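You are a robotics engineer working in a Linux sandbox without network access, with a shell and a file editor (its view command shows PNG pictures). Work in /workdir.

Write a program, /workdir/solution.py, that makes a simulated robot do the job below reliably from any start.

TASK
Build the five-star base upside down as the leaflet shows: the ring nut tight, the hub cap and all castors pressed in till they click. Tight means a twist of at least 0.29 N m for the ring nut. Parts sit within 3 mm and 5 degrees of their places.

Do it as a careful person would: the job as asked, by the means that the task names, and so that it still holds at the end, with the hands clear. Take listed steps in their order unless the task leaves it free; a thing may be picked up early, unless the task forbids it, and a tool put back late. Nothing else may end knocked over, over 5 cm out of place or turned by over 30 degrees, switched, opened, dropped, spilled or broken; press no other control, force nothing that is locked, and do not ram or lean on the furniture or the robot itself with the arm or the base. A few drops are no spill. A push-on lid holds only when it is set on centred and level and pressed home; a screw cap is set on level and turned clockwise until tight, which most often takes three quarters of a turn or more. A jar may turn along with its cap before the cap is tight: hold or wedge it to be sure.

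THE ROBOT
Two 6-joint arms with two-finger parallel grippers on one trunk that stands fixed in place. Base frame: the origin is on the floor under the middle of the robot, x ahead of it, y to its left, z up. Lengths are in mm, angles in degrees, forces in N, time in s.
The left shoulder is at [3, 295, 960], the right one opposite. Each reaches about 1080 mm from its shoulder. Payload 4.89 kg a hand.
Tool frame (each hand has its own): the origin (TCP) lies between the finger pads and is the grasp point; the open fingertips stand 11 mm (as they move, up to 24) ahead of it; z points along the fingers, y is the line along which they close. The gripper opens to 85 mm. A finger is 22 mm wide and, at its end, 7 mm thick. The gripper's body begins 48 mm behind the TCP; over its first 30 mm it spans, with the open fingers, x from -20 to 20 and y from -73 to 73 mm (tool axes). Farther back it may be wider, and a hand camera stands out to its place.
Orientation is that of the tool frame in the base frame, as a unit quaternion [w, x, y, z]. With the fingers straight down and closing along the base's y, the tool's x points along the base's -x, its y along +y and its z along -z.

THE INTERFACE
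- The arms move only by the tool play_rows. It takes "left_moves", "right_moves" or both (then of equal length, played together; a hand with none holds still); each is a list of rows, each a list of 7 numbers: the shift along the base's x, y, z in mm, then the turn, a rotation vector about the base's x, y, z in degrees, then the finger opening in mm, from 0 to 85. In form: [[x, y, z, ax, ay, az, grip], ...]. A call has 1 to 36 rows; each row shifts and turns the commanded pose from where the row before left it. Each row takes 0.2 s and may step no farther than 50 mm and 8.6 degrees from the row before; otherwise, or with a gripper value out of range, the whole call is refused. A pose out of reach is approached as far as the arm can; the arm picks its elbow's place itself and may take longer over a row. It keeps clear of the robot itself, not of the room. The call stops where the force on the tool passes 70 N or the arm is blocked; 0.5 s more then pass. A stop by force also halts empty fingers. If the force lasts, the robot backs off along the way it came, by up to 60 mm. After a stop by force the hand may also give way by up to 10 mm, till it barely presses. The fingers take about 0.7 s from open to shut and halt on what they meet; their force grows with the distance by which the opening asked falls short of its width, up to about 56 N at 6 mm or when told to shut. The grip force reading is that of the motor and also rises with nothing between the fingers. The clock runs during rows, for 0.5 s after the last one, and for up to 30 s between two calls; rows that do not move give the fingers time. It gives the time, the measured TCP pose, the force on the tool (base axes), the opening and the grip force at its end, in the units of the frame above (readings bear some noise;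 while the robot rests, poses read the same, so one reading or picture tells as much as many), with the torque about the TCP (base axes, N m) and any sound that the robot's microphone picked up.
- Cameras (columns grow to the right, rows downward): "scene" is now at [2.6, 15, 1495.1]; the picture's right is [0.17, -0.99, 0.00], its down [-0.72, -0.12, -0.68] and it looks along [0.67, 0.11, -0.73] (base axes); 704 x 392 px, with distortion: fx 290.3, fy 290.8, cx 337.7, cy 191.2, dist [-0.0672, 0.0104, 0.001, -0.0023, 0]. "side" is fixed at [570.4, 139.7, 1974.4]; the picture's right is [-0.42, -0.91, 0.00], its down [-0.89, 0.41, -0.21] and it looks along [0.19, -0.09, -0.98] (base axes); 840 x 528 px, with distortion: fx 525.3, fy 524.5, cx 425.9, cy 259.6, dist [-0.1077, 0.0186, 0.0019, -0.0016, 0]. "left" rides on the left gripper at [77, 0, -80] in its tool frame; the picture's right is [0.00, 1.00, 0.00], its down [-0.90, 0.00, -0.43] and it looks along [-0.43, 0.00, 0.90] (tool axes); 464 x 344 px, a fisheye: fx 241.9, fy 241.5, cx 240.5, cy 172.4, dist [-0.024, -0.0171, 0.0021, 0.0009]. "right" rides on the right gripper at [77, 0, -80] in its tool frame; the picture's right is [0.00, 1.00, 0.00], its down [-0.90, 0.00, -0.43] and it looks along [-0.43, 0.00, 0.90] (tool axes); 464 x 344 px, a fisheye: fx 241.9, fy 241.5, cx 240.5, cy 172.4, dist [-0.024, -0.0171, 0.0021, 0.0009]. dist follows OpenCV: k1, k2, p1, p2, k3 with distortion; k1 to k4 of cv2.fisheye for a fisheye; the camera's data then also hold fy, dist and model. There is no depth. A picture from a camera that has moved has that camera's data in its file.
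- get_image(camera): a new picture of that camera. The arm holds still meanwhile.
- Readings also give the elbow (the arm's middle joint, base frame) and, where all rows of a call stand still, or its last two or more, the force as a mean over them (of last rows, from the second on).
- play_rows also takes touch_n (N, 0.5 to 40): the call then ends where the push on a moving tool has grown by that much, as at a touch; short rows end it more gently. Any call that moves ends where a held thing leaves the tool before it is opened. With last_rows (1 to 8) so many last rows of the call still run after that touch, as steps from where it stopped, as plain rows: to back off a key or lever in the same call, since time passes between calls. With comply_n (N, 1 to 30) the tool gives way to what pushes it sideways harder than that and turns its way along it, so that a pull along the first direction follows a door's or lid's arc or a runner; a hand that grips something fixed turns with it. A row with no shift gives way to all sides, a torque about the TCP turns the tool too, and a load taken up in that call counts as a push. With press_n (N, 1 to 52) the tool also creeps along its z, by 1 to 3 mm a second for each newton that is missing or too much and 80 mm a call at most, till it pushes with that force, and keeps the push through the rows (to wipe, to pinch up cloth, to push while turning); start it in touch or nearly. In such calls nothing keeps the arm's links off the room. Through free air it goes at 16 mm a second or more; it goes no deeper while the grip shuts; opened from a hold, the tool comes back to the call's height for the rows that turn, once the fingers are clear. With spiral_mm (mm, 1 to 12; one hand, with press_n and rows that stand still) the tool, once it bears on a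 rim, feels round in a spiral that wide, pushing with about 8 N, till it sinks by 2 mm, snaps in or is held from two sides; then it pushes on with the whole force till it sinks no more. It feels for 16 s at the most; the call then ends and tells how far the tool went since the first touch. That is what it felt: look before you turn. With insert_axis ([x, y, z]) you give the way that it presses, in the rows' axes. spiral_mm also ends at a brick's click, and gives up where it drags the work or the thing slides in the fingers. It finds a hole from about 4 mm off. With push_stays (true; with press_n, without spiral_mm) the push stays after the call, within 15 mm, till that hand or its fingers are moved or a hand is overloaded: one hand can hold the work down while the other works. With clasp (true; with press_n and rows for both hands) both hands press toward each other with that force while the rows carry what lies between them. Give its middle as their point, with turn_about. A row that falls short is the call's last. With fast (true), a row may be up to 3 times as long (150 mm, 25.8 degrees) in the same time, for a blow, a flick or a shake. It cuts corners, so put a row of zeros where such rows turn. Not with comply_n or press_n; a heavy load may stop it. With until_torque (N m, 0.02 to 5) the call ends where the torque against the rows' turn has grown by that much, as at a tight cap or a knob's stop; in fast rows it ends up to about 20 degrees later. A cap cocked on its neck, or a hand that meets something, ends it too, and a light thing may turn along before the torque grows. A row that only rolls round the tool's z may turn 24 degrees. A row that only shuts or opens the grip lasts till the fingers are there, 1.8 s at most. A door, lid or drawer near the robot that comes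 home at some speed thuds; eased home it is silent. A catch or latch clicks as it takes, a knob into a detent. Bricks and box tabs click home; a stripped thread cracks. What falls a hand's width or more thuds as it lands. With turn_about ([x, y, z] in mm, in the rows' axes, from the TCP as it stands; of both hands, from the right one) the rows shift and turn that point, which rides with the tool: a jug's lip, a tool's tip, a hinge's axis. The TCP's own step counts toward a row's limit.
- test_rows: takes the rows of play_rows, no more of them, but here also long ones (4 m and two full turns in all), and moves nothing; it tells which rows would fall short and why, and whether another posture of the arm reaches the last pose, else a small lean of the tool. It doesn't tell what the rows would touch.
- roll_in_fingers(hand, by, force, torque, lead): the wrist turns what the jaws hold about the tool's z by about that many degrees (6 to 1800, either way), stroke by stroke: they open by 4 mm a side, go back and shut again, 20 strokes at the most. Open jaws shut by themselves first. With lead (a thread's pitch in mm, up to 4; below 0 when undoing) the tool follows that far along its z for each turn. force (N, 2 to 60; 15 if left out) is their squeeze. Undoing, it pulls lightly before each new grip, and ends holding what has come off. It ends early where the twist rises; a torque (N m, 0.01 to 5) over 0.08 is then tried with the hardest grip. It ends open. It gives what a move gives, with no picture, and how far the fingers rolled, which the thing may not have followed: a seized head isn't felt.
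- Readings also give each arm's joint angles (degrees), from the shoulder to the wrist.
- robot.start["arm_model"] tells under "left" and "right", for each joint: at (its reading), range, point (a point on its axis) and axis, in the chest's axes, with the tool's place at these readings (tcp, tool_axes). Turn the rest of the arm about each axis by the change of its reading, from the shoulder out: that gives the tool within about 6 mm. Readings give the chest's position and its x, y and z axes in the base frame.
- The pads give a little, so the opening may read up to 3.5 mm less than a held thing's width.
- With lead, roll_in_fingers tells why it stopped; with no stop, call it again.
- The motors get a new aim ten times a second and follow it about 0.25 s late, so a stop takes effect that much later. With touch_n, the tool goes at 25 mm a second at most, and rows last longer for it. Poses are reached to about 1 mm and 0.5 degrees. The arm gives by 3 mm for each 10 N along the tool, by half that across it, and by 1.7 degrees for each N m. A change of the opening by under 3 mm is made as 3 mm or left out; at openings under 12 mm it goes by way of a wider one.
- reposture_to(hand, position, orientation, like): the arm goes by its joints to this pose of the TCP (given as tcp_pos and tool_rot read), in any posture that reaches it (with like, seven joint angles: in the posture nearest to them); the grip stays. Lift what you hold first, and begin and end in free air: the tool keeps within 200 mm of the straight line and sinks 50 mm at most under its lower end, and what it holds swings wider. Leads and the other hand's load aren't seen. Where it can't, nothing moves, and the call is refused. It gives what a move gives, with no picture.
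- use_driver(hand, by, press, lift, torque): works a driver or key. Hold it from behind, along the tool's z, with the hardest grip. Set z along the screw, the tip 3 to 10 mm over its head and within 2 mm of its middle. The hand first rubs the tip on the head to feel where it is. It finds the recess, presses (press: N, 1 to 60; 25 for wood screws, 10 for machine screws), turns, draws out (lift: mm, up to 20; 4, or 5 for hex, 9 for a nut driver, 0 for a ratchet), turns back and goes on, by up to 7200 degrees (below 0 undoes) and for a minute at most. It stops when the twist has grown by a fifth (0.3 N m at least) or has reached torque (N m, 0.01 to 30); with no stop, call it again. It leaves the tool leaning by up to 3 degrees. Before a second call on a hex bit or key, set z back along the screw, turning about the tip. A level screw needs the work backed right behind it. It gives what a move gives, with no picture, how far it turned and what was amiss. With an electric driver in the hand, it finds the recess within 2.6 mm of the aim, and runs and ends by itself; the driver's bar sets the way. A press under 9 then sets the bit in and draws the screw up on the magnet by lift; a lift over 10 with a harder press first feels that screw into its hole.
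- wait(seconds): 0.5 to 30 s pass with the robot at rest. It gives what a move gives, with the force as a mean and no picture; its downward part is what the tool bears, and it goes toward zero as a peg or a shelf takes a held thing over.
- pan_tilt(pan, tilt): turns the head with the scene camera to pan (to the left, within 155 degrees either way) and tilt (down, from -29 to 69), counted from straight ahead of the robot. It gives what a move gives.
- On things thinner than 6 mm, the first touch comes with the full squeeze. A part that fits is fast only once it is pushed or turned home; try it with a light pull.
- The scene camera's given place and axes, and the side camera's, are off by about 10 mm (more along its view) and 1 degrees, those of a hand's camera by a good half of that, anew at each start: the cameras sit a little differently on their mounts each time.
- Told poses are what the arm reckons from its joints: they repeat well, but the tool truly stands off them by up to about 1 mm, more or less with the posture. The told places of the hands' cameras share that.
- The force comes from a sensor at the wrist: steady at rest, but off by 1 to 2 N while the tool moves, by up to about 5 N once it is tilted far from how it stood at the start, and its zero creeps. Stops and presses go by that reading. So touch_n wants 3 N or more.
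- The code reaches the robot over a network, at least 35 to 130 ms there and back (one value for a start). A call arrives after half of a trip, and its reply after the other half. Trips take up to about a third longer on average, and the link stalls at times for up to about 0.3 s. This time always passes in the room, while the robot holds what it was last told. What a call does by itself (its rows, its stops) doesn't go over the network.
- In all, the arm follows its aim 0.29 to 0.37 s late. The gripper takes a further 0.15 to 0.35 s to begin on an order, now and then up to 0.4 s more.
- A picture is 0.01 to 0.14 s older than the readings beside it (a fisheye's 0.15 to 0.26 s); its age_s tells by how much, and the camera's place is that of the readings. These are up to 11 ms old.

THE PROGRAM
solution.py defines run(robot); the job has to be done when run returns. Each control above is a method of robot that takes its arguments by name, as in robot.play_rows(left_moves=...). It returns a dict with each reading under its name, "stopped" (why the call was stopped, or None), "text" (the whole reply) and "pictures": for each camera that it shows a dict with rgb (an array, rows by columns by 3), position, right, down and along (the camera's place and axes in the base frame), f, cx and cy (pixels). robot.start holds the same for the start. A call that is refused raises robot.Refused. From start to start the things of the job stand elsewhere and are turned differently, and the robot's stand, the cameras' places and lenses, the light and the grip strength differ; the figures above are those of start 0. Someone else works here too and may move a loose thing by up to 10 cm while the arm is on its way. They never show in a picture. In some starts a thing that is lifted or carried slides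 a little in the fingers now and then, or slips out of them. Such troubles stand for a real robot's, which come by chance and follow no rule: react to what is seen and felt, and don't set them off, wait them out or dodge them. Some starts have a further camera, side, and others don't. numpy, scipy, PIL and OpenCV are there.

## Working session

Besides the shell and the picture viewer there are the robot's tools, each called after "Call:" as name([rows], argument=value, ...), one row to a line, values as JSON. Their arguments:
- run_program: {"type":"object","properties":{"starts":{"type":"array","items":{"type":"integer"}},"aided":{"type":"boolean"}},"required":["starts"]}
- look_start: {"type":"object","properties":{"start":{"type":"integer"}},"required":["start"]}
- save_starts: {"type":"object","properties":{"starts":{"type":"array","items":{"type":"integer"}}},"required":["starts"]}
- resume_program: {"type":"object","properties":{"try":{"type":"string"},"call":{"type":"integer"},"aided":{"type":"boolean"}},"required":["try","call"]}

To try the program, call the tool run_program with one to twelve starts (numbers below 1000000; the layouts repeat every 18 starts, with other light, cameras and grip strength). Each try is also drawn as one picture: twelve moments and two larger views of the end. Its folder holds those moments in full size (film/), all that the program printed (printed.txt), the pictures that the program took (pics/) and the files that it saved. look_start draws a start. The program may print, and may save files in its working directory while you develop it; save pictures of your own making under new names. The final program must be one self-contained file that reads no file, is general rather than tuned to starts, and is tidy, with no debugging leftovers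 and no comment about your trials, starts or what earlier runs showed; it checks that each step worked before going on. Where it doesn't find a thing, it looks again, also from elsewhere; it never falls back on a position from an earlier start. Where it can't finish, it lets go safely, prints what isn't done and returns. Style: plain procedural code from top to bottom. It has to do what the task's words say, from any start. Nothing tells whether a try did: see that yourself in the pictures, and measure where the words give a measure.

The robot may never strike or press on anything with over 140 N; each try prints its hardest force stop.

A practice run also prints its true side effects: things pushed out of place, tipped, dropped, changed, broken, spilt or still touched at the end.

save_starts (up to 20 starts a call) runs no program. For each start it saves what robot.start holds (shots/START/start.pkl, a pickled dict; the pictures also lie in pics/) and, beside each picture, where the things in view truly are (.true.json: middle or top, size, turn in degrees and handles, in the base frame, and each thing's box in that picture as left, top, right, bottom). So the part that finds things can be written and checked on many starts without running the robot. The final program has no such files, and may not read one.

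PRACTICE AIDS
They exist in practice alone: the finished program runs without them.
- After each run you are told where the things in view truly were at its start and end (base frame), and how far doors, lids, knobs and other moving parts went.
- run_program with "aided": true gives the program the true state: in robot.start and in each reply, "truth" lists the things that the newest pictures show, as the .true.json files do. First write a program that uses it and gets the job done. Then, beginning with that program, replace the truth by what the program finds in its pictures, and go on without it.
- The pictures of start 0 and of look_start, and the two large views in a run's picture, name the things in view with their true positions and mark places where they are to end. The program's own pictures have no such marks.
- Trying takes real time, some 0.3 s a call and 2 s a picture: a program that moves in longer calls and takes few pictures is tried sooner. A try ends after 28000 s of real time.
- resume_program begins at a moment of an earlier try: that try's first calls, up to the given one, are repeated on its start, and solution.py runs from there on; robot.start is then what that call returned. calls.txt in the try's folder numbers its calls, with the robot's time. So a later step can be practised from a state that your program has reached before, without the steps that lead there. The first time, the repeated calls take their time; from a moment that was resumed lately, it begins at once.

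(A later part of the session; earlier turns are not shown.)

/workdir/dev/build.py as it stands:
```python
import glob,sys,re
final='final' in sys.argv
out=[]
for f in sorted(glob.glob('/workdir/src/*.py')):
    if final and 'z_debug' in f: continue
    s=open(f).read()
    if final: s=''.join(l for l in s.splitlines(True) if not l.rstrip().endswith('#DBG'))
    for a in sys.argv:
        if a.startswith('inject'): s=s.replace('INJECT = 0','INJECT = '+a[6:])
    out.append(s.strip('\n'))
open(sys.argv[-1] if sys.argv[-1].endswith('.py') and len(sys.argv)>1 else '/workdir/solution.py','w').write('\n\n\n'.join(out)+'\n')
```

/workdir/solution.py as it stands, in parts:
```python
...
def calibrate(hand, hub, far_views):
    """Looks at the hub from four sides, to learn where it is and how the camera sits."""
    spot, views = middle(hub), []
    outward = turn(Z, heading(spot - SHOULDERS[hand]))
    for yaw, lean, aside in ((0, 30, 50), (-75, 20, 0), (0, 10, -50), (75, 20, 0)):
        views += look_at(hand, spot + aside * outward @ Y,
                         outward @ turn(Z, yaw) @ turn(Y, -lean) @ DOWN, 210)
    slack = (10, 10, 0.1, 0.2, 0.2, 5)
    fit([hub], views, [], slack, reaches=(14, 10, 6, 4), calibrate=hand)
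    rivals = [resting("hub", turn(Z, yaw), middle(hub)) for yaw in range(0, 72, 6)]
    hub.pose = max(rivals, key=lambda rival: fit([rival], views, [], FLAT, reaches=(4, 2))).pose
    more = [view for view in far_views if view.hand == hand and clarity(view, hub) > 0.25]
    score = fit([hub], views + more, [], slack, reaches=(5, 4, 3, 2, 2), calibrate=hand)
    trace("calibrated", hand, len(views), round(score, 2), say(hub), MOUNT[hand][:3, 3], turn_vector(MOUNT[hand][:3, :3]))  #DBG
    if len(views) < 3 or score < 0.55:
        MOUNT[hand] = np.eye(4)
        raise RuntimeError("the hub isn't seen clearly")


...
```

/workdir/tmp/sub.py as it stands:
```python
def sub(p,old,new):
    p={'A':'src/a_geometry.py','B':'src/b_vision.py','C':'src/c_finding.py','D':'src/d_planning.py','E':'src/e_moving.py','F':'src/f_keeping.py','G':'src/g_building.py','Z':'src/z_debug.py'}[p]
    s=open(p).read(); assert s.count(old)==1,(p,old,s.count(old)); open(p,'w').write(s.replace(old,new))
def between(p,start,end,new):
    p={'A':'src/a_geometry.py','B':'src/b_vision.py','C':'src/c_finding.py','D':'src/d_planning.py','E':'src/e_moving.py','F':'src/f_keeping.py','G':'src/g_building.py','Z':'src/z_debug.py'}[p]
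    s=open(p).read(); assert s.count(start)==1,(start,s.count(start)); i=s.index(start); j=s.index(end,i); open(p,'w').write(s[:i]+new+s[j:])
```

```bash
cd /workdir && cat src/d_planning.py
```

```text
# ---------------------------------------------------------------------------------- planning

DOWN = np.diag([-1.0, 1, -1])
SPINS = np.array([frame(rotation=turn(Z, yaw)) for yaw in range(0, 360, 15)])
CORNER = np.array([350, -850])                  # where the height maps begin
SHOULDERS = {"left": np.array([60, 420, 960]), "right": np.array([60, -420, 960])}
MISSES = []                                     # tool poses in which a grasp has failed
LENS, SIGHT = np.array([77, 0, -80]), np.array([-0.43, 0, 0.903])   # the camera on the tool


def wrist(hand, place, pointing):
    """The joints of the wrist, from the tool inwards, its middle link and the arm's stretch."""
    shoulder = SHOULDERS[hand]
    side = np.sign(shoulder[1])
    outer = place - 242 * pointing
    away = outer - shoulder
    azimuth = (np.arctan2(away[..., 1], away[..., 0])
               + side * np.arcsin(np.minimum(134 / length(away[..., :2]), 1)))
    across = np.stack([-np.sin(azimuth), np.cos(azimuth), 0 * azimuth], -1)
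    link = unit(np.cross(pointing, across))
    inner = outer - 100 * link
    forearm = inner + 134 * side * across
    joints = [outer, inner, (inner + forearm) / 2, forearm, 0.85 * forearm + 0.15 * shoulder]
    return Record(joints=np.stack(joints, -2), link=link, stretch=length(forearm - shoulder))


def roll_of(hand, tools):
    """The angle of the arm's last joint, anticlockwise as seen from behind the tool."""
    link = wrist(hand, tools[..., :3, 3], tools[..., :3, 2]).link
    return np.degrees(np.arctan2(-np.sum(link * tools[..., :3, 1], -1),
                                 -np.sum(link * tools[..., :3, 0], -1)))


def nearest_hand(point):
    return min(HANDS, key=lambda hand: wrist(hand, point, -Z).stretch)


def tool_at(hand, place, pointing, roll):
    x = turn(pointing, -roll) @ -wrist(hand, place, pointing).link
    return frame(place, np.array([x, np.cross(pointing, x), pointing]).T)


def in_reach(hand, tools, rise=0):
    stretch = wrist(hand, tools[..., :3, 3] + rise * Z, tools[..., :3, 2]).stretch
    return (stretch < 808) & (abs(roll_of(hand, tools)) < 168) & (tools[..., 2, 2] < -0.48)


@lru_cache
def hand_points(opening, width):
    """Points on the fingers, open and on a thing of that width, on the gripper and the camera."""
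    points = [(x, y, -50) for x in (-20, 0, 20) for y in (-14, 0, 14)]
    points += [(x, y, z) for x in (62, 77, 92) for y in (-14, 14) for z in (-72, -108)]
    points += [(x, y, -72) for x, y in circle(38)[::3]]
    points += [(x, y, z) for x, y in circle(50)[::3] for z in (-100, -120, -145, -180)]
    for side, half in product((1, -1), (opening / 2, width / 2)):
        tip = fingertip(2 * half)
        points += [(x, side * (half + y), tip) for x in (-11, -4, 4, 11) for y in (0, 7.5)]
        points += [(x, side * (half + y), tip - z) for x in (-11, 11)
                   for y, z in ((0, 13), (10, 13), (0, 26), (13, 26))]
        points += [(x, side * (half + y), tip - z) for x in (-18, 0, 18)
                   for y, z in ((0, 42), (16, 42), (32, 46), (32, 80))]
    return np.array(points)


def height_maps(things, margins=(1, 2, 5, 9, 45)):
    """How high the things stand over each mm of the table, widened by each of the margins."""
    heights = {margin: np.full((1000, 1900), TOP, np.uint16) for margin in margins}
    for block in sorted(blocks(things), key=lambda points: points[:, 2].max()):
        hull = cv2.convexHull(np.round(block[:, 1::-1] - CORNER[::-1]).astype(np.int32))
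        for margin, image in heights.items():
            cv2.fillConvexPoly(image, hull, round(block[:, 2].max()))
            cv2.polylines(image, [hull], True, round(block[:, 2].max()), 2 * margin)
    return heights


def sunk(heights, points):
    """How far the lowest of each set of points lies under a height map; below 0 if all are clear."""
    cells = np.clip(points[..., :2] + 0.5 - CORNER, 0, np.array(heights.shape) - 1).astype(np.int32)
    return np.max(heights[cells[..., 0], cells[..., 1]] - points[..., 2], axis=-1)


def carried(poses, points):
    return points @ np.swapaxes(poses[..., :3, :3], -1, -2) + poses[..., None, :3, 3]


def surroundings(*without):
    return [item for item in SCENE.boards + SCENE.backdrop + SCENE.parts
            if not any(item is other for other in without)]


def hand_costs(hand, tools, points, heights, rise=70):
    """How awkward each tool pose is; endless where the arm can't take it or rise from it."""
    costs = np.full(tools.shape[:-2], np.inf)
    able = in_reach(hand, tools) & in_reach(hand, tools, rise)
    tools = tools[able]
    arm, points = wrist(hand, tools[:, :3, 3], tools[:, :3, 2]), carried(tools, points)
    cost = (4 * (1 + tools[:, 2, 2]) + (roll_of(hand, tools) / 170) ** 2
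            + ramp(arm.stretch, 770, 808) + 2 * ramp(-tools[:, 2, 0], 0.2, 0.8))
    for margin, price in ((1, np.inf), (2, 8), (5, 2), (9, 0.7)):
        cost[sunk(heights[margin], points) > -1] += price
    cost[sunk(heights[45], arm.joints - 60 * Z) > 0] = np.inf
    for miss in MISSES:
        cost += 10 * ((length((tools - miss)[:, :3, 3]) < 25) & (tools[:, :3, 2] @ miss[:3, 2] > 0.85)
                      & (abs(tools[:, :3, 1] @ miss[:3, 1]) > 0.95))
    costs[able] = cost
    return costs


def viewpoint(hand, point, like, distance):
    """A pose, turned much like the one given, from which the hand's camera looks at a point."""
    outward = turn(Z, heading(point - SHOULDERS[hand]))
    tools = []
    for lean, yaw in product(range(0, 61, 6), range(0, 360, 15)):
        rotation = outward @ turn(Y, -lean) @ outward.T @ turn(Z, yaw) @ DOWN
        tools.append(frame(point - rotation @ (LENS + distance * SIGHT), rotation))
    tools = np.array(tools)
    unlike = np.arccos(np.clip((np.sum(tools[:, :3, :3] * like, (1, 2)) - 1) / 2, -1, 1))
    slant = ramp(tools[:, 2, :3] @ SIGHT, -0.85, -0.4)
    heights, points = height_maps(surroundings()), hand_points(85, 85) + 10 * Z
    for rise in (0, 30, 60, 100):
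        costs = hand_costs(hand, frame(rise * Z) @ tools, points, heights, 0) + 3 * (unlike + slant)
        if np.isfinite(costs.min()):
            return shifted(tools[np.argmin(costs)], rise * Z)
    return None


def grips_round(point, floor, width, leans, yaws=(0,), price=0, pose=np.eye(4), room=11):
    """Grips on a point from above, leaning about the line of closing, the pads above the floor."""
    grips, height = [], point[2] - floor
    for yaw, lean in product(yaws, leans):
        rotation, slant = turn(Z, yaw) @ turn(Y, -lean) @ DOWN, np.radians(abs(lean))
        inset = min(height / (2 * np.sin(slant) + 1e-9), 11)
        depth = min((height - inset * np.sin(slant)) / np.cos(slant), 15.5)
        place = point - rotation @ (np.sign(lean) * (11 - inset), 0, fingertip(width) - depth)
        grips.append(Record(pose=pose @ frame(place, rotation), width=width, opening=width + room,
                            price=price))
    return grips


def leg_grips():
    """Across the beam from above, best near its middle, and from each other face."""
    grips = [grip for x, price in ((88, 0), (62, 1), (120, 3), (165, 6), (15, 6))
             for yaw, extra in ((0, 0), (180, 3))
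             for grip in grips_round((x, 0, 22), 9, round(2 * rail(x)) - 4 * (x < 30), LEANS,
                                     (yaw,), price + extra)]
    for roll, x in product((90, -90, 180), (100, 60, 140)):
        face = frame((0, 0, 14.9), turn(X, roll))
        grips += grips_round((x, 0, 9), 2.5, 29, (0, 25, -25), (0, 180), abs(x - 100) / 20, face)
    return grips


def castor_grips():
    """Across the wheels' faces or their treads, from the side of the treads or of a face."""
    grips = (grips_round((0, 0, 0), -20, 44, (0, 15, 30, 45), (180,))
             + grips_round((0, 0, 0), -20, 44, (-15, -30, -45), (180,), 2)   # the stem is hidden
             + grips_round((0, 0, 0), -20, 44, LEANS, (0,), 4)
             + grips_round((1.7, 0, 0), -17, 54, (45,), (90, -90))
             + grips_round((1.7, 0, 0), -17, 54, (-45,), (90, -90), 2))
    for spin in range(60, 301, 15):
        grips += grips_round((0, 0, 0), -8, 44, (0,), (0, 180), 3, frame(rotation=turn(Y, spin)))
    for face in (AXLE, FLIP @ AXLE):
        for height, floor, price in ((4, -11, 0), (16, 4, 1)):
            grips += grips_round((1.7, 0, height), floor, 54, LEANS[:5], (90, -90), price, face)
        # At other yaws the yoke between the wheels stands out, so these take the upper wheel.
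        grips += grips_round((0, 0, 18), 9, 52, (0,), range(0, 360, 30), 2, face)
        grips += grips_round((0, 0, 19), 10, 52, (20, -20, 35, -35), (0, 45, 135, 180, 225, 315),
                             4, face)
    return grips


LEANS = (0, 15, -15, 30, -30, 45, -45)
LYING = frame(rotation=turn(Y, 78.6))           # has z up where a bush lies on its side
GRIPS = {
    "hub": grips_round((0, 0, 58), 42, 34, LEANS[:5], range(0, 360, 15)),
    "leg": leg_grips(),
    "plate": grips_round((0, 0, 15.5), 5.5, 50, LEANS),
    "nut": grips_round((0, 0, 14.5), 3, 55, LEANS),
    "cap": (grips_round((0, 0, 19.5), 11.5, 37, LEANS)
            + grips_round((0, 0, -1.5), -9.5, 20, (45, -45, 58, -58), pose=FLIP)
            + grips_round((0, 0, -11.5), -19, 37, (45, -45, 58, -58), price=1, pose=FLIP)),
    "bush": (grips_round((0, 0, 24.5), 15, 24, (0, 15, 30, 45))
             + grips_round((0, 0, 24.5), 15, 24, (-15, -30, -45), price=2)  # the shank is hidden
             + grips_round((0, 0, -8), -18, 16, LEANS, pose=FLIP)
             + grips_round((-22, 0, 4.6), -5, 24, (0, 20, -20, 40, -40), (0, 180), 1, LYING)
             + grips_round((-2, 0, 0.6), -5, 16, (-50,), (0,), 1, LYING)
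             + grips_round((-2, 0, 0.6), -5, 16, (50,), (180,), 1, LYING)
             + grips_round((-13.5, 0, 3), -4, 27, (0,), (90, -90), 3, frame(rotation=turn(Y, 90)))),
    "castor": castor_grips(),
}
# How far from lying flat a part may be let go; it then tips over the rest of the way.
TIPS = {"leg": 35, "bush": 35, "cap": 24}


def pinches(item):
    """Grips on a part however it lies, along level lines on which it is wider than round about."""
    grips, grid = [], lattice(0 * X, item.shape.radius, 4)[..., [0, 2, 1]]
    for yaw in range(0, 180, 10):
        pose = frame(middle(item), turn(Z, yaw))
        points, sides = apply(pose, grid).reshape(-1, 3), []
        for eye in apply(pose, np.array([9000 * Y, -9000 * Y])):
            side = length(points - eye) - cast([item], eye, unit(points - eye))[0]
            sides.append(np.float32(side).reshape(grid.shape[:2]))
        widest = [side > cv2.dilate(side, np.ones((5, 5)), anchor=(1, 2)) - 1.5 for side in sides]
        usable = widest[0] & widest[1] & (sides[0] + sides[1] < 72)
        for point, near, far in zip(grid[usable], sides[0][usable], sides[1][usable]):
            grips += grips_round(point + (near - far) / 2 * Y, point[2] - 6, round(near + far),
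                                 (0, 25, -25), (0, 180), length(point) / 6, pose)
    return grips


def cheapest_grip(grips, heights):
    """Of grips that are given in the base frame, the cheapest with its cost and its hand."""
    def cost(hand, grip):
        points = hand_points(grip.opening, grip.opening)
        return grip.price + hand_costs(hand, grip.pose[None], points, heights)[0]
    return min(((cost(hand, grip), hand, grip) for hand, grip in product(HANDS, grips)),
               key=first, default=(np.inf, None, None))


def same_poses(kind, pose):
    """The poses in which a part looks as it does in this one."""
    if kind not in ROUND:
        return pose[None]
    y = unit(np.cross(Z + 0.01 * X, pose[:3, 2]))
    return frame(pose[:3, 3], np.array([np.cross(y, pose[:3, 2]), y, pose[:3, 2]]).T) @ SPINS


def grip_costs(kind, poses, heights):
    """The cost of each hand (first axis) on a part in each of the poses with each grip (last)."""
    def cost(hand, grip):
        points = hand_points(grip.opening, grip.width)
        return grip.price + hand_costs(hand, poses @ grip.pose, points, heights)
    return np.array([np.stack([cost(hand, grip) for grip in GRIPS[kind]], -1) for hand in HANDS])


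def free_spots(heights):
    """The spots of the bare table between the boards that have most room round them."""
    free = np.uint8(heights[1] == TOP)
    free[:int(SCENE.area[0, 0] - CORNER[0])] = 0
    left, right = (int(board.pose[1, 3] - CORNER[1]) for board in SCENE.boards)
    free[:, left:] = free[:, :right] = 0
    room, spots = cv2.distanceTransform(free, cv2.DIST_L2, 5), []
    for _ in range(7):
        row, column = np.unravel_index(np.argmax(room), room.shape)
        spots.append(np.array([*(CORNER + (row, column)), TOP], float))
        cv2.circle(room, (int(column), int(row)), 80, 0, -1)
    return spots


def has_room(item, heights):
    return sunk(heights[9], apply(item.pose, skin(item))) < 1


def stopovers(kind, heights):
    """Ways to lay a part down on free spots: for each, its poses at rest, then tipped both ways."""
    poses = []
    for spot, (lean, _) in product(free_spots(heights), RESTS[kind][:2 if kind in ROUND else 4]):
        tip = TIPS.get(kind, 0) * (kind == "leg" or lean.any())
        for yaw in range(0, 360, 30) if kind not in ROUND or lean.any() else [0]:
            flat, *tipped = (resting(kind, turn(Z, yaw) @ turn(lean + roll * X, 1), spot)
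                             for roll in (0, tip, -tip))
            if has_room(flat, heights):
                ways = [flat.pose] + [shifted(t.pose, 4 * Z) for t in tipped if kind in TIPS]
                poses.append([same_poses(kind, pose) for pose in ways])
    return np.array(poses)


def plan(item, goals, stops):
    """For each hand and grip, the cost of getting a part into one of the goal poses, and where
    to take it first if it may be laid down and taken anew so many times on the way."""
    kind, heights = item.kind, height_maps(surroundings(item))
    # A bush is let go above its seat, where the fingertips meet the leg, and slides home.
    costs = grip_costs(kind, frame(8 * Z * (kind == "bush")) @ goals, heights)
    costs[:, (goals[:, None] @ [grip.pose for grip in GRIPS[kind]])[..., 2, 2] > -0.68] = np.inf
    loose = height_maps([p for p in SCENE.parts if not p.fitted and p is not item], (2,))[2]
    costs[:, sunk(loose, carried(goals, skin(item))) > 2] = np.inf
    if kind == "castor":        # once fitted, it stands in the way of taking others close by
        for other in parts(kind, False):
            near = length((goals[:, :3, 3] - middle(other))[:, :2]) < 125
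            costs[:, near] += 12 * (other is not item)
    ahead, targets, direct = costs.min(1), goals[costs.argmin(1)], np.ones(costs[:, 0].shape, bool)
    rests = stopovers(kind, heights) if stops else []
    if len(rests):
        costs = grip_costs(kind, rests, heights)        # by hand, rest, tip, spin and grip
        costs[:, :, 1:] += 3
        for _ in range(stops):
            onward = (costs[:, :, 0] + ahead[:, None, None]).min((0, 2, 3))
            through = (costs + onward[:, None, None, None] + 6).reshape(2, -1, costs.shape[-1])
            better = through.min(1) < ahead
            targets[better] = rests.reshape(-1, 4, 4)[through.argmin(1)][better]
            ahead, direct = np.minimum(ahead, through.min(1)), direct & ~better
    return Record(ahead=ahead, targets=targets, direct=direct)


def choose(item, way):
    """The cheapest hand and grip to take a part with, given the way on from there."""
    poses = same_poses(item.kind, item.pose)
    costs = grip_costs(item.kind, poses, height_maps(surroundings(item))) + way.ahead[:, None]
    hand, pose, grip = np.unravel_index(np.argmin(costs), costs.shape)
    return Record(cost=costs.min(), item=item, hand=HANDS[hand], pose=poses[pose],
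                  grip=GRIPS[item.kind][grip], target=way.targets[hand, grip],
                  direct=way.direct[hand, grip])


def handiest(items, goals):
    """The cheapest choice for any of the parts; stopovers count only where none is easy."""
    for stops in (0, 2):
        choice = min((choose(item, plan(item, goals, stops)) for item in items),
                     key=attrgetter("cost"))
        if choice.cost < 8:
            break
    trace("choice", choice.hand, round(choice.cost, 1), choice.direct, [g is choice.grip for g in GRIPS[choice.item.kind]].index(True), say(choice.item))  #DBG
    return choice


def parts(kind, fitted=None):
    return [p for p in SCENE.parts if p.kind == kind and fitted in (None, p.fitted)]


def forget(item):
    SCENE.parts = [p for p in SCENE.parts if p is not item]


def seats(kind):
    """The places for a kind of part: what carries each, and where on that it lies."""
    if kind == "bush":
        return [(leg, frame((SOCKET, 0, 9.8))) for leg in parts("leg", True)]
    if kind == "castor":
        return [(bush, frame(4.9 * Z)) for bush in parts("bush", True)]
    if kind == "leg":
        return [(hub, frame(spoke @ X * PIN, spoke)) for hub in parts("hub") for spoke in STAR]
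    return [(hub, frame({"plate": 29.8, "nut": 54, "cap": 62.8}[kind] * Z)) for hub in parts("hub")]


def nearest_seat(kind, pose):
    return min(seats(kind), key=lambda pair: length((pair[0].pose @ pair[1] - pose)[:3, 3]))


def vacancies(kind):
    """For each place that is still empty, all poses in which a part would fill it."""
    spins = np.eye(4)[None] if kind == "leg" else SPINS @ frame(-STEM * (kind == "castor"))
    return [carrier.pose @ seat @ spins for carrier, seat in seats(kind)
            if all(length(middle(thing(kind, carrier.pose @ seat)) - middle(p)) > 90
                   for p in parts(kind, True))]


def building_site(hub):
    """The pose of the hub that leaves most room for the star and is within easiest reach; once
    it is set down, it stays unless it gains much by a move."""
    heights = height_maps(surroundings(hub, *parts("leg")), (3, 6, 14, 25, 40))
    front, between = SCENE.area[0, 0], np.mean([board.pose[1, 3] for board in SCENE.boards])
    sites = np.array([hub.pose] + [
        frame((front + x, between + y, TOP), turn(Z, heading(hub.pose[:3, 0]) + yaw))
        for x, y, yaw in product(range(130, 320, 10), range(-80, 90, 10), range(-36, 36, 4))])
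    beam = np.array([(x, y, 0) for x in (60, 90, 120, 150, 180, 205, 229, 243) for y in (-14, 14)])
    star = carried(sites[:, None], np.array([beam @ spoke.T for spoke in STAR]))
    sockets = carried(sites, np.array([spoke @ X * (PIN + SOCKET) for spoke in STAR]))
    costs = sum(price * (sunk(heights[margin], star) > 5).sum(1)
                for margin, price in zip(heights, (30, 8, 3, 1.5, 0.5)))
    overhang = front - sockets[..., 0]
    costs += np.sum(ramp(overhang, -15, 15) + 10 * ramp(overhang, 15, 70), 1)
    costs += np.sum(ramp(length((sockets - SHOULDERS["right"])[..., :2]), 880, 1040), 1)
    costs += 8 * ramp(length((sites[:, :3, 3] - SHOULDERS["left"])[:, :2]), 780, 900)
    taken = height_maps(surroundings(*base(), hub), (6,))[6]
    costs[1:] += 100 * (sunk(taken, carried(sites[1:], skin(hub))) > 5)
    if hub.fitted:
        costs[1:] += 20 + length(sockets[1:] - sockets[0]).max(1) / 15
    return sites[np.argmin(costs)]
```

```bash
cd /workdir && python3 - <<'E'
exec(open('tmp/sub.py').read())
sub('F','reaches=(14, 10, 6, 4), calibrate=hand','reaches=(26, 22, 18, 14, 10, 6, 4), calibrate=hand')
E
cp -r src tmp/src_v14; python3 dev/build.py && python3 -c "import ast;ast.parse(open('solution.py').read())" && grep -n "INJECT = " solution.py && timeout 400 python3 dev/mock.py 3 2>&1 | tail -5
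```

```text
1799:INJECT = 0
677 released right castor gap 0.0 err None tilt 90.0
708 released left castor gap 0.0 err 0.11 tilt 0.1
The base is built.
t 716.6000000000237
real 144.65798139572144
```

Call:
run_program(starts=[33,34,35,36])

```text
start 33: the program ran to its end; ended at 909 s after 432 calls; force stops 0; side effects: none; picture: runs/016_start33/film.png
truly, at the start (base frame, mm): star base hub middle [812.0, 127.0, 777.0], turned -94.0 degrees; star base leg middle [703.0, 695.0, 764.0], turned 0.0 degrees; castor bush middle [788.0, -151.0, 762.0], turned 51.0 degrees; star base leg middle [703.0, 633.0, 764.0], turned 0.0 degrees; castor bush middle [698.0, -243.0, 762.0], turned 115.0 degrees; star base leg middle [703.0, 571.0, 764.0], turned 0.0 degrees; castor bush middle [752.0, -82.0, 753.0], turned -16.0 degrees; star base leg middle [703.0, 509.0, 764.0], turned 0.0 degrees; castor bush middle [626.0, -430.0, 762.0], turned 141.0 degrees; star base leg middle [703.0, 447.0, 764.0], turned 0.0 degrees; castor bush middle [689.0, -421.0, 762.0], turned -28.0 degrees; clamp plate middle [914.0, 653.0, 758.0], turned -90.0 degrees; soft tread castor middle [713.0, -127.0, 769.0], turned 127.0 degrees; soft tread castor middle [592.0, -123.0, 767.0], turned 125.0 degrees; soft tread castor middle [746.0, -383.0, 789.0], turned 43.0 degrees; soft tread castor middle [853.0, -126.0, 769.0], turned -151.0 degrees
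truly, at the end (base frame, mm): star base hub middle [729.0, 155.0, 777.0], turned -86.0 degrees; star base leg middle [616.0, 226.0, 755.0], turned 148.0 degrees; castor bush middle [815.0, -56.0, 763.0], turned 10.0 degrees; star base leg middle [627.0, 68.0, 755.0], turned -140.0 degrees; castor bush middle [555.0, 8.0, 763.0], turned 136.0 degrees; star base leg middle [762.0, 285.0, 755.0], turned 76.0 degrees; castor bush middle [785.0, 376.0, 763.0], turned -66.0 degrees; star base leg middle [780.0, 31.0, 755.0], turned -68.0 degrees; castor bush middle [536.0, 275.0, 763.0], turned -158.0 degrees; star base leg middle [863.0, 165.0, 755.0], turned 4.0 degrees; castor bush middle [956.0, 172.0, 763.0], turned -5.0 degrees; clamp plate middle [730.0, 155.0, 779.0], turned -134.0 degrees; soft tread castor middle [785.0, 394.0, 797.0], turned 92.0 degrees; soft tread castor middle [960.0, 190.0, 797.0], turned 80.0 degrees; soft tread castor middle [548.0, 287.0, 797.0], turned 44.0 degrees; soft tread castor middle [826.0, -42.0, 797.0], turned 53.0 degrees
Mishap: the fingers met something on their way down.
The base is built.
t 909.2

start 34: the program ran to its end; ended at 896 s after 407 calls; force stops 0; side effects: none; picture: runs/016_start34/film.png
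truly, at the start (base frame, mm): star base hub middle [873.0, 182.0, 777.0], turned -60.0 degrees; star base leg middle [739.0, 730.0, 764.0], turned 0.0 degrees; castor bush middle [663.0, -71.0, 753.0], turned 53.0 degrees; star base leg middle [739.0, 668.0, 764.0], turned 0.0 degrees; castor bush middle [653.0, -247.0, 762.0], turned -160.0 degrees; star base leg middle [739.0, 606.0, 764.0], turned 0.0 degrees; castor bush middle [742.0, -81.0, 753.0], turned -89.0 degrees; star base leg middle [739.0, 544.0, 764.0], turned 0.0 degrees; castor bush middle [827.0, -313.0, 762.0], turned 7.0 degrees; star base leg middle [739.0, 482.0, 764.0], turned 0.0 degrees; castor bush middle [636.0, -301.0, 753.0], turned 101.0 degrees; clamp plate middle [950.0, 688.0, 758.0], turned -90.0 degrees; soft tread castor middle [788.0, -196.0, 771.0], turned 88.0 degrees; soft tread castor middle [678.0, -187.0, 771.0], turned 157.0 degrees; soft tread castor middle [649.0, -419.0, 762.0], turned -18.0 degrees; soft tread castor middle [923.0, -87.0, 762.0], turned 80.0 degrees
truly, at the end (base frame, mm): star base hub middle [788.0, 183.0, 777.0], turned -65.0 degrees; star base leg middle [656.0, 207.0, 755.0], turned 170.0 degrees; castor bush middle [757.0, 409.0, 763.0], turned 90.0 degrees; star base leg middle [724.0, 65.0, 755.0], turned -119.0 degrees; castor bush middle [993.0, 283.0, 763.0], turned -177.0 degrees; star base leg middle [770.0, 316.0, 755.0], turned 98.0 degrees; castor bush middle [564.0, 223.0, 763.0], turned -75.0 degrees; star base leg middle [881.0, 87.0, 755.0], turned -46.0 degrees; castor bush middle [946.0, 19.0, 763.0], turned -1.0 degrees; star base leg middle [908.0, 241.0, 755.0], turned 26.0 degrees; castor bush middle [679.0, -17.0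, 763.0], turned 120.0 degrees; clamp plate middle [788.0, 183.0, 779.0], turned -125.0 degrees; soft tread castor middle [755.0, 427.0, 797.0], turned 99.0 degrees; soft tread castor middle [994.0, 300.0, 797.0], turned 87.0 degrees; soft tread castor middle [550.0, 234.0, 797.0], turned 141.0 degrees; soft tread castor middle [951.0, 36.0, 797.0], turned 75.0 degrees
The base is built.
t 896.3

start 35: the program ran to its end; ended at 914 s after 449 calls; force stops 0; side effects: star castor3 is still touched; picture: runs/016_start35/film.png
truly, at the start (base frame, mm): star base hub middle [891.0, 217.0, 777.0], turned -114.0 degrees; star base leg middle [774.0, 765.0, 764.0], turned 0.0 degrees; castor bush middle [858.0, -6.0, 753.0], turned -150.0 degrees; star base leg middle [774.0, 703.0, 764.0], turned 0.0 degrees; castor bush middle [770.0, -81.0, 762.0], turned 22.0 degrees; star base leg middle [774.0, 641.0, 764.0], turned 0.0 degrees; castor bush middle [792.0, -21.0, 753.0], turned -42.0 degrees; star base leg middle [774.0, 579.0, 764.0], turned 0.0 degrees; castor bush middle [779.0, -284.0, 762.0], turned 29.0 degrees; star base leg middle [774.0, 517.0, 764.0], turned 0.0 degrees; castor bush middle [727.0, -252.0, 762.0], turned -93.0 degrees; clamp plate middle [985.0, 723.0, 758.0], turned -90.0 degrees; soft tread castor middle [822.0, -169.0, 771.0], turned -149.0 degrees; soft tread castor middle [675.0, -17.0, 762.0], turned -42.0 degrees; soft tread castor middle [851.0, -366.0, 771.0], turned -96.0 degrees; soft tread castor middle [929.0, -66.0, 771.0], turned -142.0 degrees
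truly, at the end (base frame, mm): star base hub middle [798.0, 208.0, 777.0], turned -81.0 degrees; star base leg middle [678.0, 268.0, 755.0], turned 153.0 degrees; castor bush middle [905.0, 7.0, 763.0], turned 155.0 degrees; star base leg middle [703.0, 113.0, 755.0], turned -135.0 degrees; castor bush middle [594.0, 311.0, 763.0], turned 59.0 degrees; star base leg middle [818.0, 341.0, 755.0], turned 82.0 degrees; castor bush middle [830.0, 434.0, 763.0], turned -15.0 degrees; star base leg middle [930.0, 231.0, 755.0], turned 10.0 degrees; castor bush middle [636.0, 47.0, 763.0], turned 49.0 degrees; star base leg middle [861.0, 90.0, 755.0], turned -62.0 degrees; castor bush middle [1023.0, 248.0, 763.0], turned -55.0 degrees; clamp plate middle [798.0, 208.0, 779.0], turned -113.0 degrees; soft tread castor middle [627.0, 63.0, 797.0], turned 121.0 degrees; soft tread castor middle [1024.0, 265.0, 797.0], turned 85.0 degrees; soft tread castor middle [836.0, -243.0, 778.0], turned -157.0 degrees; soft tread castor middle [645.0, 329.0, 850.0], turned 91.0 degrees
Mishap: the castor slipped out of the fingers.
Mishap: the castor has turned in the fingers.
Mishap: the castor has turned in the fingers.
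Mishap: the castor has turned in the fingers.
ption, another exception occurred:

Traceback (most recent call last):
  File "solution.py", line 1852, in run
    try: plain_run(robot)
         ~~~~~~~~~^^^^^^^
  File "solution.py", line 1766, in run
    build()
    ~~~~~^^
  File "solution.py", line 1741, in build
    trace_mishap(mishap, step)  #DBG
    ~~~~~~~~~~~~^^^^^^^^^^^^^^
  File "solution.py", line 1795, in trace_mishap
    if not INJECT or step.kind not in ("bush", "castor", "cap"): raise KeyError("debug abort")
                                                                 ^^^^^^^^^^^^^^^^^^^^^^^^^^^^^
KeyError: 'debug abort'

t 913.7

start 36: the program ran to its end; ended at 861 s after 401 calls; force stops 0; side effects: none; picture: runs/016_start36/film.png
truly, at the start (base frame, mm): star base hub middle [852.0, 80.0, 777.0], turned -78.0 degrees; star base leg middle [739.0, 659.0, 764.0], turned 0.0 degrees; castor bush middle [663.0, -198.0, 762.0], turned 6.0 degrees; star base leg middle [739.0, 597.0, 764.0], turned 0.0 degrees; castor bush middle [690.0, -310.0, 762.0], turned -124.0 degrees; star base leg middle [739.0, 535.0, 764.0], turned 0.0 degrees; castor bush middle [608.0, -295.0, 753.0], turned 108.0 degrees; star base leg middle [739.0, 473.0, 764.0], turned 0.0 degrees; castor bush middle [730.0, -465.0, 762.0], turned 151.0 degrees; star base leg middle [739.0, 411.0, 764.0], turned 0.0 degrees; castor bush middle [713.0, -355.0, 762.0], turned -17.0 degrees; clamp plate middle [950.0, 617.0, 758.0], turned -90.0 degrees; soft tread castor middle [776.0, -201.0, 789.0], turned 4.0 degrees; soft tread castor middle [793.0, -313.0, 789.0], turned -146.0 degrees; soft tread castor middle [887.0, -443.0, 771.0], turned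 143.0 degrees; soft tread castor middle [895.0, -152.0, 765.0], turned -50.0 degrees
truly, at the end (base frame, mm): star base hub middle [769.0, 116.0, 777.0], turned -84.0 degrees; star base leg middle [653.0, 182.0, 755.0], turned 151.0 degrees; castor bush middle [813.0, 339.0, 763.0], turned 37.0 degrees; star base leg middle [670.0, 25.0, 755.0], turned -138.0 degrees; castor bush middle [996.0, 141.0, 763.0], turned -75.0 degrees; star base leg middle [796.0, 247.0, 755.0], turned 79.0 degrees; castor bush middle [864.0, -93.0, 763.0], turned 124.0 degrees; star base leg middle [825.0, -7.0, 755.0], turned -66.0 degrees; castor bush middle [570.0, 228.0, 763.0], turned -160.0 degrees; star base leg middle [903.0, 131.0, 755.0], turned 6.0 degrees; castor bush middle [601.0, -39.0, 763.0], turned -49.0 degrees; clamp plate middle [769.0, 115.0, 779.0], turned -113.0 degrees; soft tread castor middle [583.0, 240.0, 797.0], turned 45.0 degrees; soft tread castor middle [617.0, -31.0, 798.0], turned 25.0 degrees; soft tread castor middle [999.0, 159.0, 797.0], turned 82.0 degrees; soft tread castor middle [860.0, -75.0, 797.0], turned 100.0 degrees
The base is built.
t 861.1
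```

```bash
cd /workdir && grep -v "   \. " runs/016_start35/log.txt | grep -v "   view" | awk '$1>600' | cut -c1-170 | head -150
```

```text
 600.9 hold 0.73 moved [-0.3  0.2  0.3] [-2.7 -2.4  1.7]
 600.9 base 0.9 11 moved [ 0.6 -0.8  0. ] [-0.  -0.   0.1]
 600.9 carrier 0.91 moved [0.  0.1 0. ] [0. 0. 0.]
 607.0 left 4.9 [-0.2  0.6]
 615.5 base 0.7 11 moved [-0.6  1.4  0. ] [ 0.  -0.  -0.3]
 615.5 confirm 0.89 moved [0.9 0.1 0.8] [-0.3  0.5 -0.4]
 615.5 choice right 4.4 True 14 castor [ 812.6 -156.1  769.3] z[-0.51  0.86 -0.01] yaw 30.8
 626.8 inspect 0.6 castor [ 812.7 -156.2  768.9] z[-0.51  0.86 -0.01] yaw 30.6 moved [ 0.1 -0.1 -0.4] [-0.2 -0.2 -0.3]
 626.8 choice right 4.4 True 14 castor [ 812.7 -156.2  768.9] z[-0.51  0.86 -0.01] yaw 30.6
 642.2 hold 0.71 moved [0.7 0.1 0.3] [ 0.4 -0.5  0.7]
 642.2 base 0.79 11 moved [-0.5  2.4  0. ] [ 0.  0. -1.]
 642.2 carrier 0.92 moved [-0.2 -0.1 -0. ] [ 0. -0. -0.]
 648.9 left 3.5 [0.4 0.2]
 657.4 base 0.77 11 moved [-0.6 -1.  -0. ] [-0.   0.  -0.2]
 657.4 confirm 0.8 moved [0.2 0.4 0.3] [-0.3  0.1  0.7]
 657.4 choice right 9.0 True 17 castor [ 835.1 -366.9  769.1] z[-0.99  0.11  0.01] yaw 83.8
 667.5 inspect 0.74 castor [ 836.1 -366.2  769.8] z[-0.99  0.1   0.01] yaw 84.1 moved [1.  0.6 0.7] [-0.  -0.2  0.3]
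 667.5 choice right 11.0 False 114 castor [ 836.1 -366.2  769.8] z[-0.99  0.1   0.01] yaw 84.1
 678.7 MISHAP the castor slipped out of the fingers | fitting 3 castor(s)
 714.3 base 0.75 11 moved [-1.1  0.6 -0. ] [-0.  -0.1  0.6]
 714.3    check 0.69 castor [982.9   0.6 761.1] z[ 0.69 -0.73 -0.02] yaw -136.5
 714.3    check 0.6 castor [917.4 -54.4 767.8] z[-0.64  0.74 -0.22] yaw 38.3
 714.3    search 0 0.5 castor [ 820.4 -249.1  774.7] z[-0.87 -0.37 -0.32] yaw 23.7
 714.3 stock {'hub': 1, 'plate': 1, 'leg': 5, 'castor': 5, 'nut': 1, 'bush': 5, 'cap': 1}
 714.3 choice left 13.2 False 112 castor [917.4 -54.4 767.8] z[-0.64  0.74 -0.22] yaw 38.3
 735.5 inspect 0.63 castor [917.5 -54.8 767.8] z[-0.65  0.73 -0.22] yaw 38.8 moved [ 0.2 -0.5  0. ] [-0.6 -0.1  0.6]
 735.5 choice left 12.6 False 110 castor [917.5 -54.8 767.8] z[-0.65  0.73 -0.22] yaw 38.8
 756.8 choice left 4.0 True 14 castor [709.4 384.9 761.5] z[ 1. -0.  0.] yaw -90.1
 763.0 inspect 0.73 castor [708.9 385.2 761.1] z[ 1.   -0.01  0.  ] yaw -90.6 moved [-0.6  0.3 -0.4] [-0.6 -0.1 -0.5]
 763.0 choice left 4.0 True 14 castor [708.9 385.2 761.1] z[ 1.   -0.01  0.  ] yaw -90.6
 776.5 hold 0.13 moved [-1.1  0.1 -0.7] [ 0.2  0.7 -0.1]
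 776.5 MISHAP the castor has turned in the fingers | fitting 3 castor(s)
 779.2 base 0.84 11 moved [1.1 0.2 0. ] [-0.   0.   0.1]
 816.2 base 0.74 11 moved [-1.1 -0.3 -0. ] [-0.   0.  -0.1]
 816.2    check 0.7 castor [983.5   0.2 760.1] z[ 0.69 -0.72 -0.03] yaw -136.1
 816.2    check 0.64 castor [717.3 383.4 760.6] z[ 0.99 -0.17 -0.01] yaw -99.5
 816.2    check 0.51 castor [ 821.4 -249.2  773.1] z[-0.86 -0.37 -0.35] yaw 24.4
 816.2 stock {'hub': 1, 'plate': 1, 'leg': 5, 'castor': 5, 'nut': 1, 'bush': 5, 'cap': 1}
 816.2 choice left 4.1 True 14 castor [717.3 383.4 760.6] z[ 0.99 -0.17 -0.01] yaw -99.5
 831.2 inspect 0.71 castor [717.7 383.2 761.1] z[ 0.99 -0.16 -0.01] yaw -99.0 moved [ 0.4 -0.2  0.5] [-0.5 -0.2  0.5]
 831.2 choice left 4.1 True 14 castor [717.7 383.2 761.1] z[ 0.99 -0.16 -0.01] yaw -99.0
 845.1 hold 0.31 moved [-1.5 -1.5  0.7] [-0.1 -7.5 -0.5]
 845.1 MISHAP the castor has turned in the fingers | fitting 3 castor(s)
 848.0 base 0.84 11 moved [1.5 0.3 0. ] [-0.   0.   0.1]
 884.2 base 0.78 11 moved [-1.4 -0.2  0. ] [ 0. -0. -0.]
 884.2    check 0.69 castor [983.9   0.5 760. ] z[ 0.69 -0.73 -0.01] yaw -136.6
 884.2    check 0.74 castor [717.  380.4 762.3] z[ 0.95 -0.32  0.01] yaw -108.6
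 884.2    check 0.55 castor [ 821.1 -249.8  773.4] z[-0.86 -0.37 -0.35] yaw 24.6
 884.2 stock {'hub': 1, 'plate': 1, 'leg': 5, 'castor': 5, 'nut': 1, 'bush': 5, 'cap': 1}
 884.2 choice left 4.0 True 14 castor [717.  380.4 762.3] z[ 0.95 -0.32  0.01] yaw -108.6
 899.9 inspect 0.71 castor [717.8 380.6 761.2] z[ 0.95 -0.32 -0.01] yaw -108.9 moved [ 0.8  0.1 -1.1] [-0.4  1.2 -0.2]
 899.9 choice left 4.1 True 14 castor [717.8 380.6 761.2] z[ 0.95 -0.32 -0.01] yaw -108.9
 913.7 hold 0.21 moved [-0.6  0.6 -1.1] [ 6.6  1.1 -6.5]
 913.7 MISHAP the castor has turned in the fingers | fitting 3 castor(s)
 913.7 Traceback (most recent call last):
  File "solution.py", line 1737, in build
    step.do()
    ~~~~~~~^^
  File "solution.py", line 1632, in advance
    return install(hand, choice.target)
  File "solution.py", line 1555, in install
    check_hold(hand, view)
    ~~~~~~~~~~^^^^^^^^^^^^
  File "solution.py", line 1521, in check_hold
    raise RuntimeError(f"the {item.kind} has turned in the fingers")
RuntimeError: the castor has turned in the fingers
During handling of the above exception, another exception occurred:
Traceback (most recent call last):
  File "solution.py", line 1852, in run
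    try: plain_run(robot)
         ~~~~~~~~~^^^^^^^
  File "solution.py", line 1766, in run
    build()
    ~~~~~^^
  File "solution.py", line 1741, in build
    trace_mishap(mishap, step)  #DBG
    ~~~~~~~~~~~~^^^^^^^^^^^^^^
  File "solution.py", line 1795, in trace_mishap
    if not INJECT or step.kind not in ("bush", "castor", "cap"): raise KeyError("debug abort")
                                                                 ^^^^^^^^^^^^^^^^^^^^^^^^^^^^^
KeyError: 'debug abort'
 913.7 end True hub [798.5 208.8 776.5] z[-0. -0.  1.] yaw 81.6
 913.7 end True plate [798.3 208.8 778.5] z[-0. -0.  1.] yaw -8.4
 913.7 end True leg [678.7 268.7 754.6] z[-0. -0.  1.] yaw 153.9
 913.7 end True leg [704.2 113.5 754.6] z[-0. -0.  1.] yaw -134.9
 913.7 end True leg [860.5  90.1 754.8] z[-0. -0.  1.] yaw -62.1
 913.7 end True leg [929.  231.4 754.8] z[-0. -0.  1.] yaw 9.7
 913.7 end True leg [817.5 341.6 754.8] z[-0. -0.  1.] yaw 82.1
 913.7 end False castor [983.9   0.5 760. ] z[ 0.69 -0.73 -0.01] yaw -136.6
 913.7 end True castor [1024.7  267.3  811.1] z[-0. -0.  1.] yaw -95.4
 913.7 end True castor [627.9  64.2 810.7] z[-0. -0.  1.] yaw -59.4
 913.7 end False castor [617.2 331.7 854.6] z[0. 0. 1.] yaw -86.0
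 913.7 end True nut [798.5 208.8 796.2] z[-0. -0.  1.] yaw 81.6
 913.7 end True bush [829.6 434.3 763.1] z[-0. -0.  1.] yaw 7.1
 913.7 end True bush [594.4 310.1 762.9] z[-0. -0.  1.] yaw 3.9
 913.7 end True bush [637.6  46.4 762.9] z[-0. -0.  1.] yaw 30.1
 913.7 end True bush [904.6   7.4 763.1] z[-0. -0.  1.] yaw -47.1
 913.7 end True bush [1021.4  247.4  763.2] z[-0. -0.  1.] yaw -5.3
 913.7 end True cap [798.4 208.6 813.1] z[-0. -0.  1.] yaw 66.6
 913.7 end False castor [ 821.1 -249.8  773.4] z[-0.86 -0.37 -0.35] yaw 24.6
```

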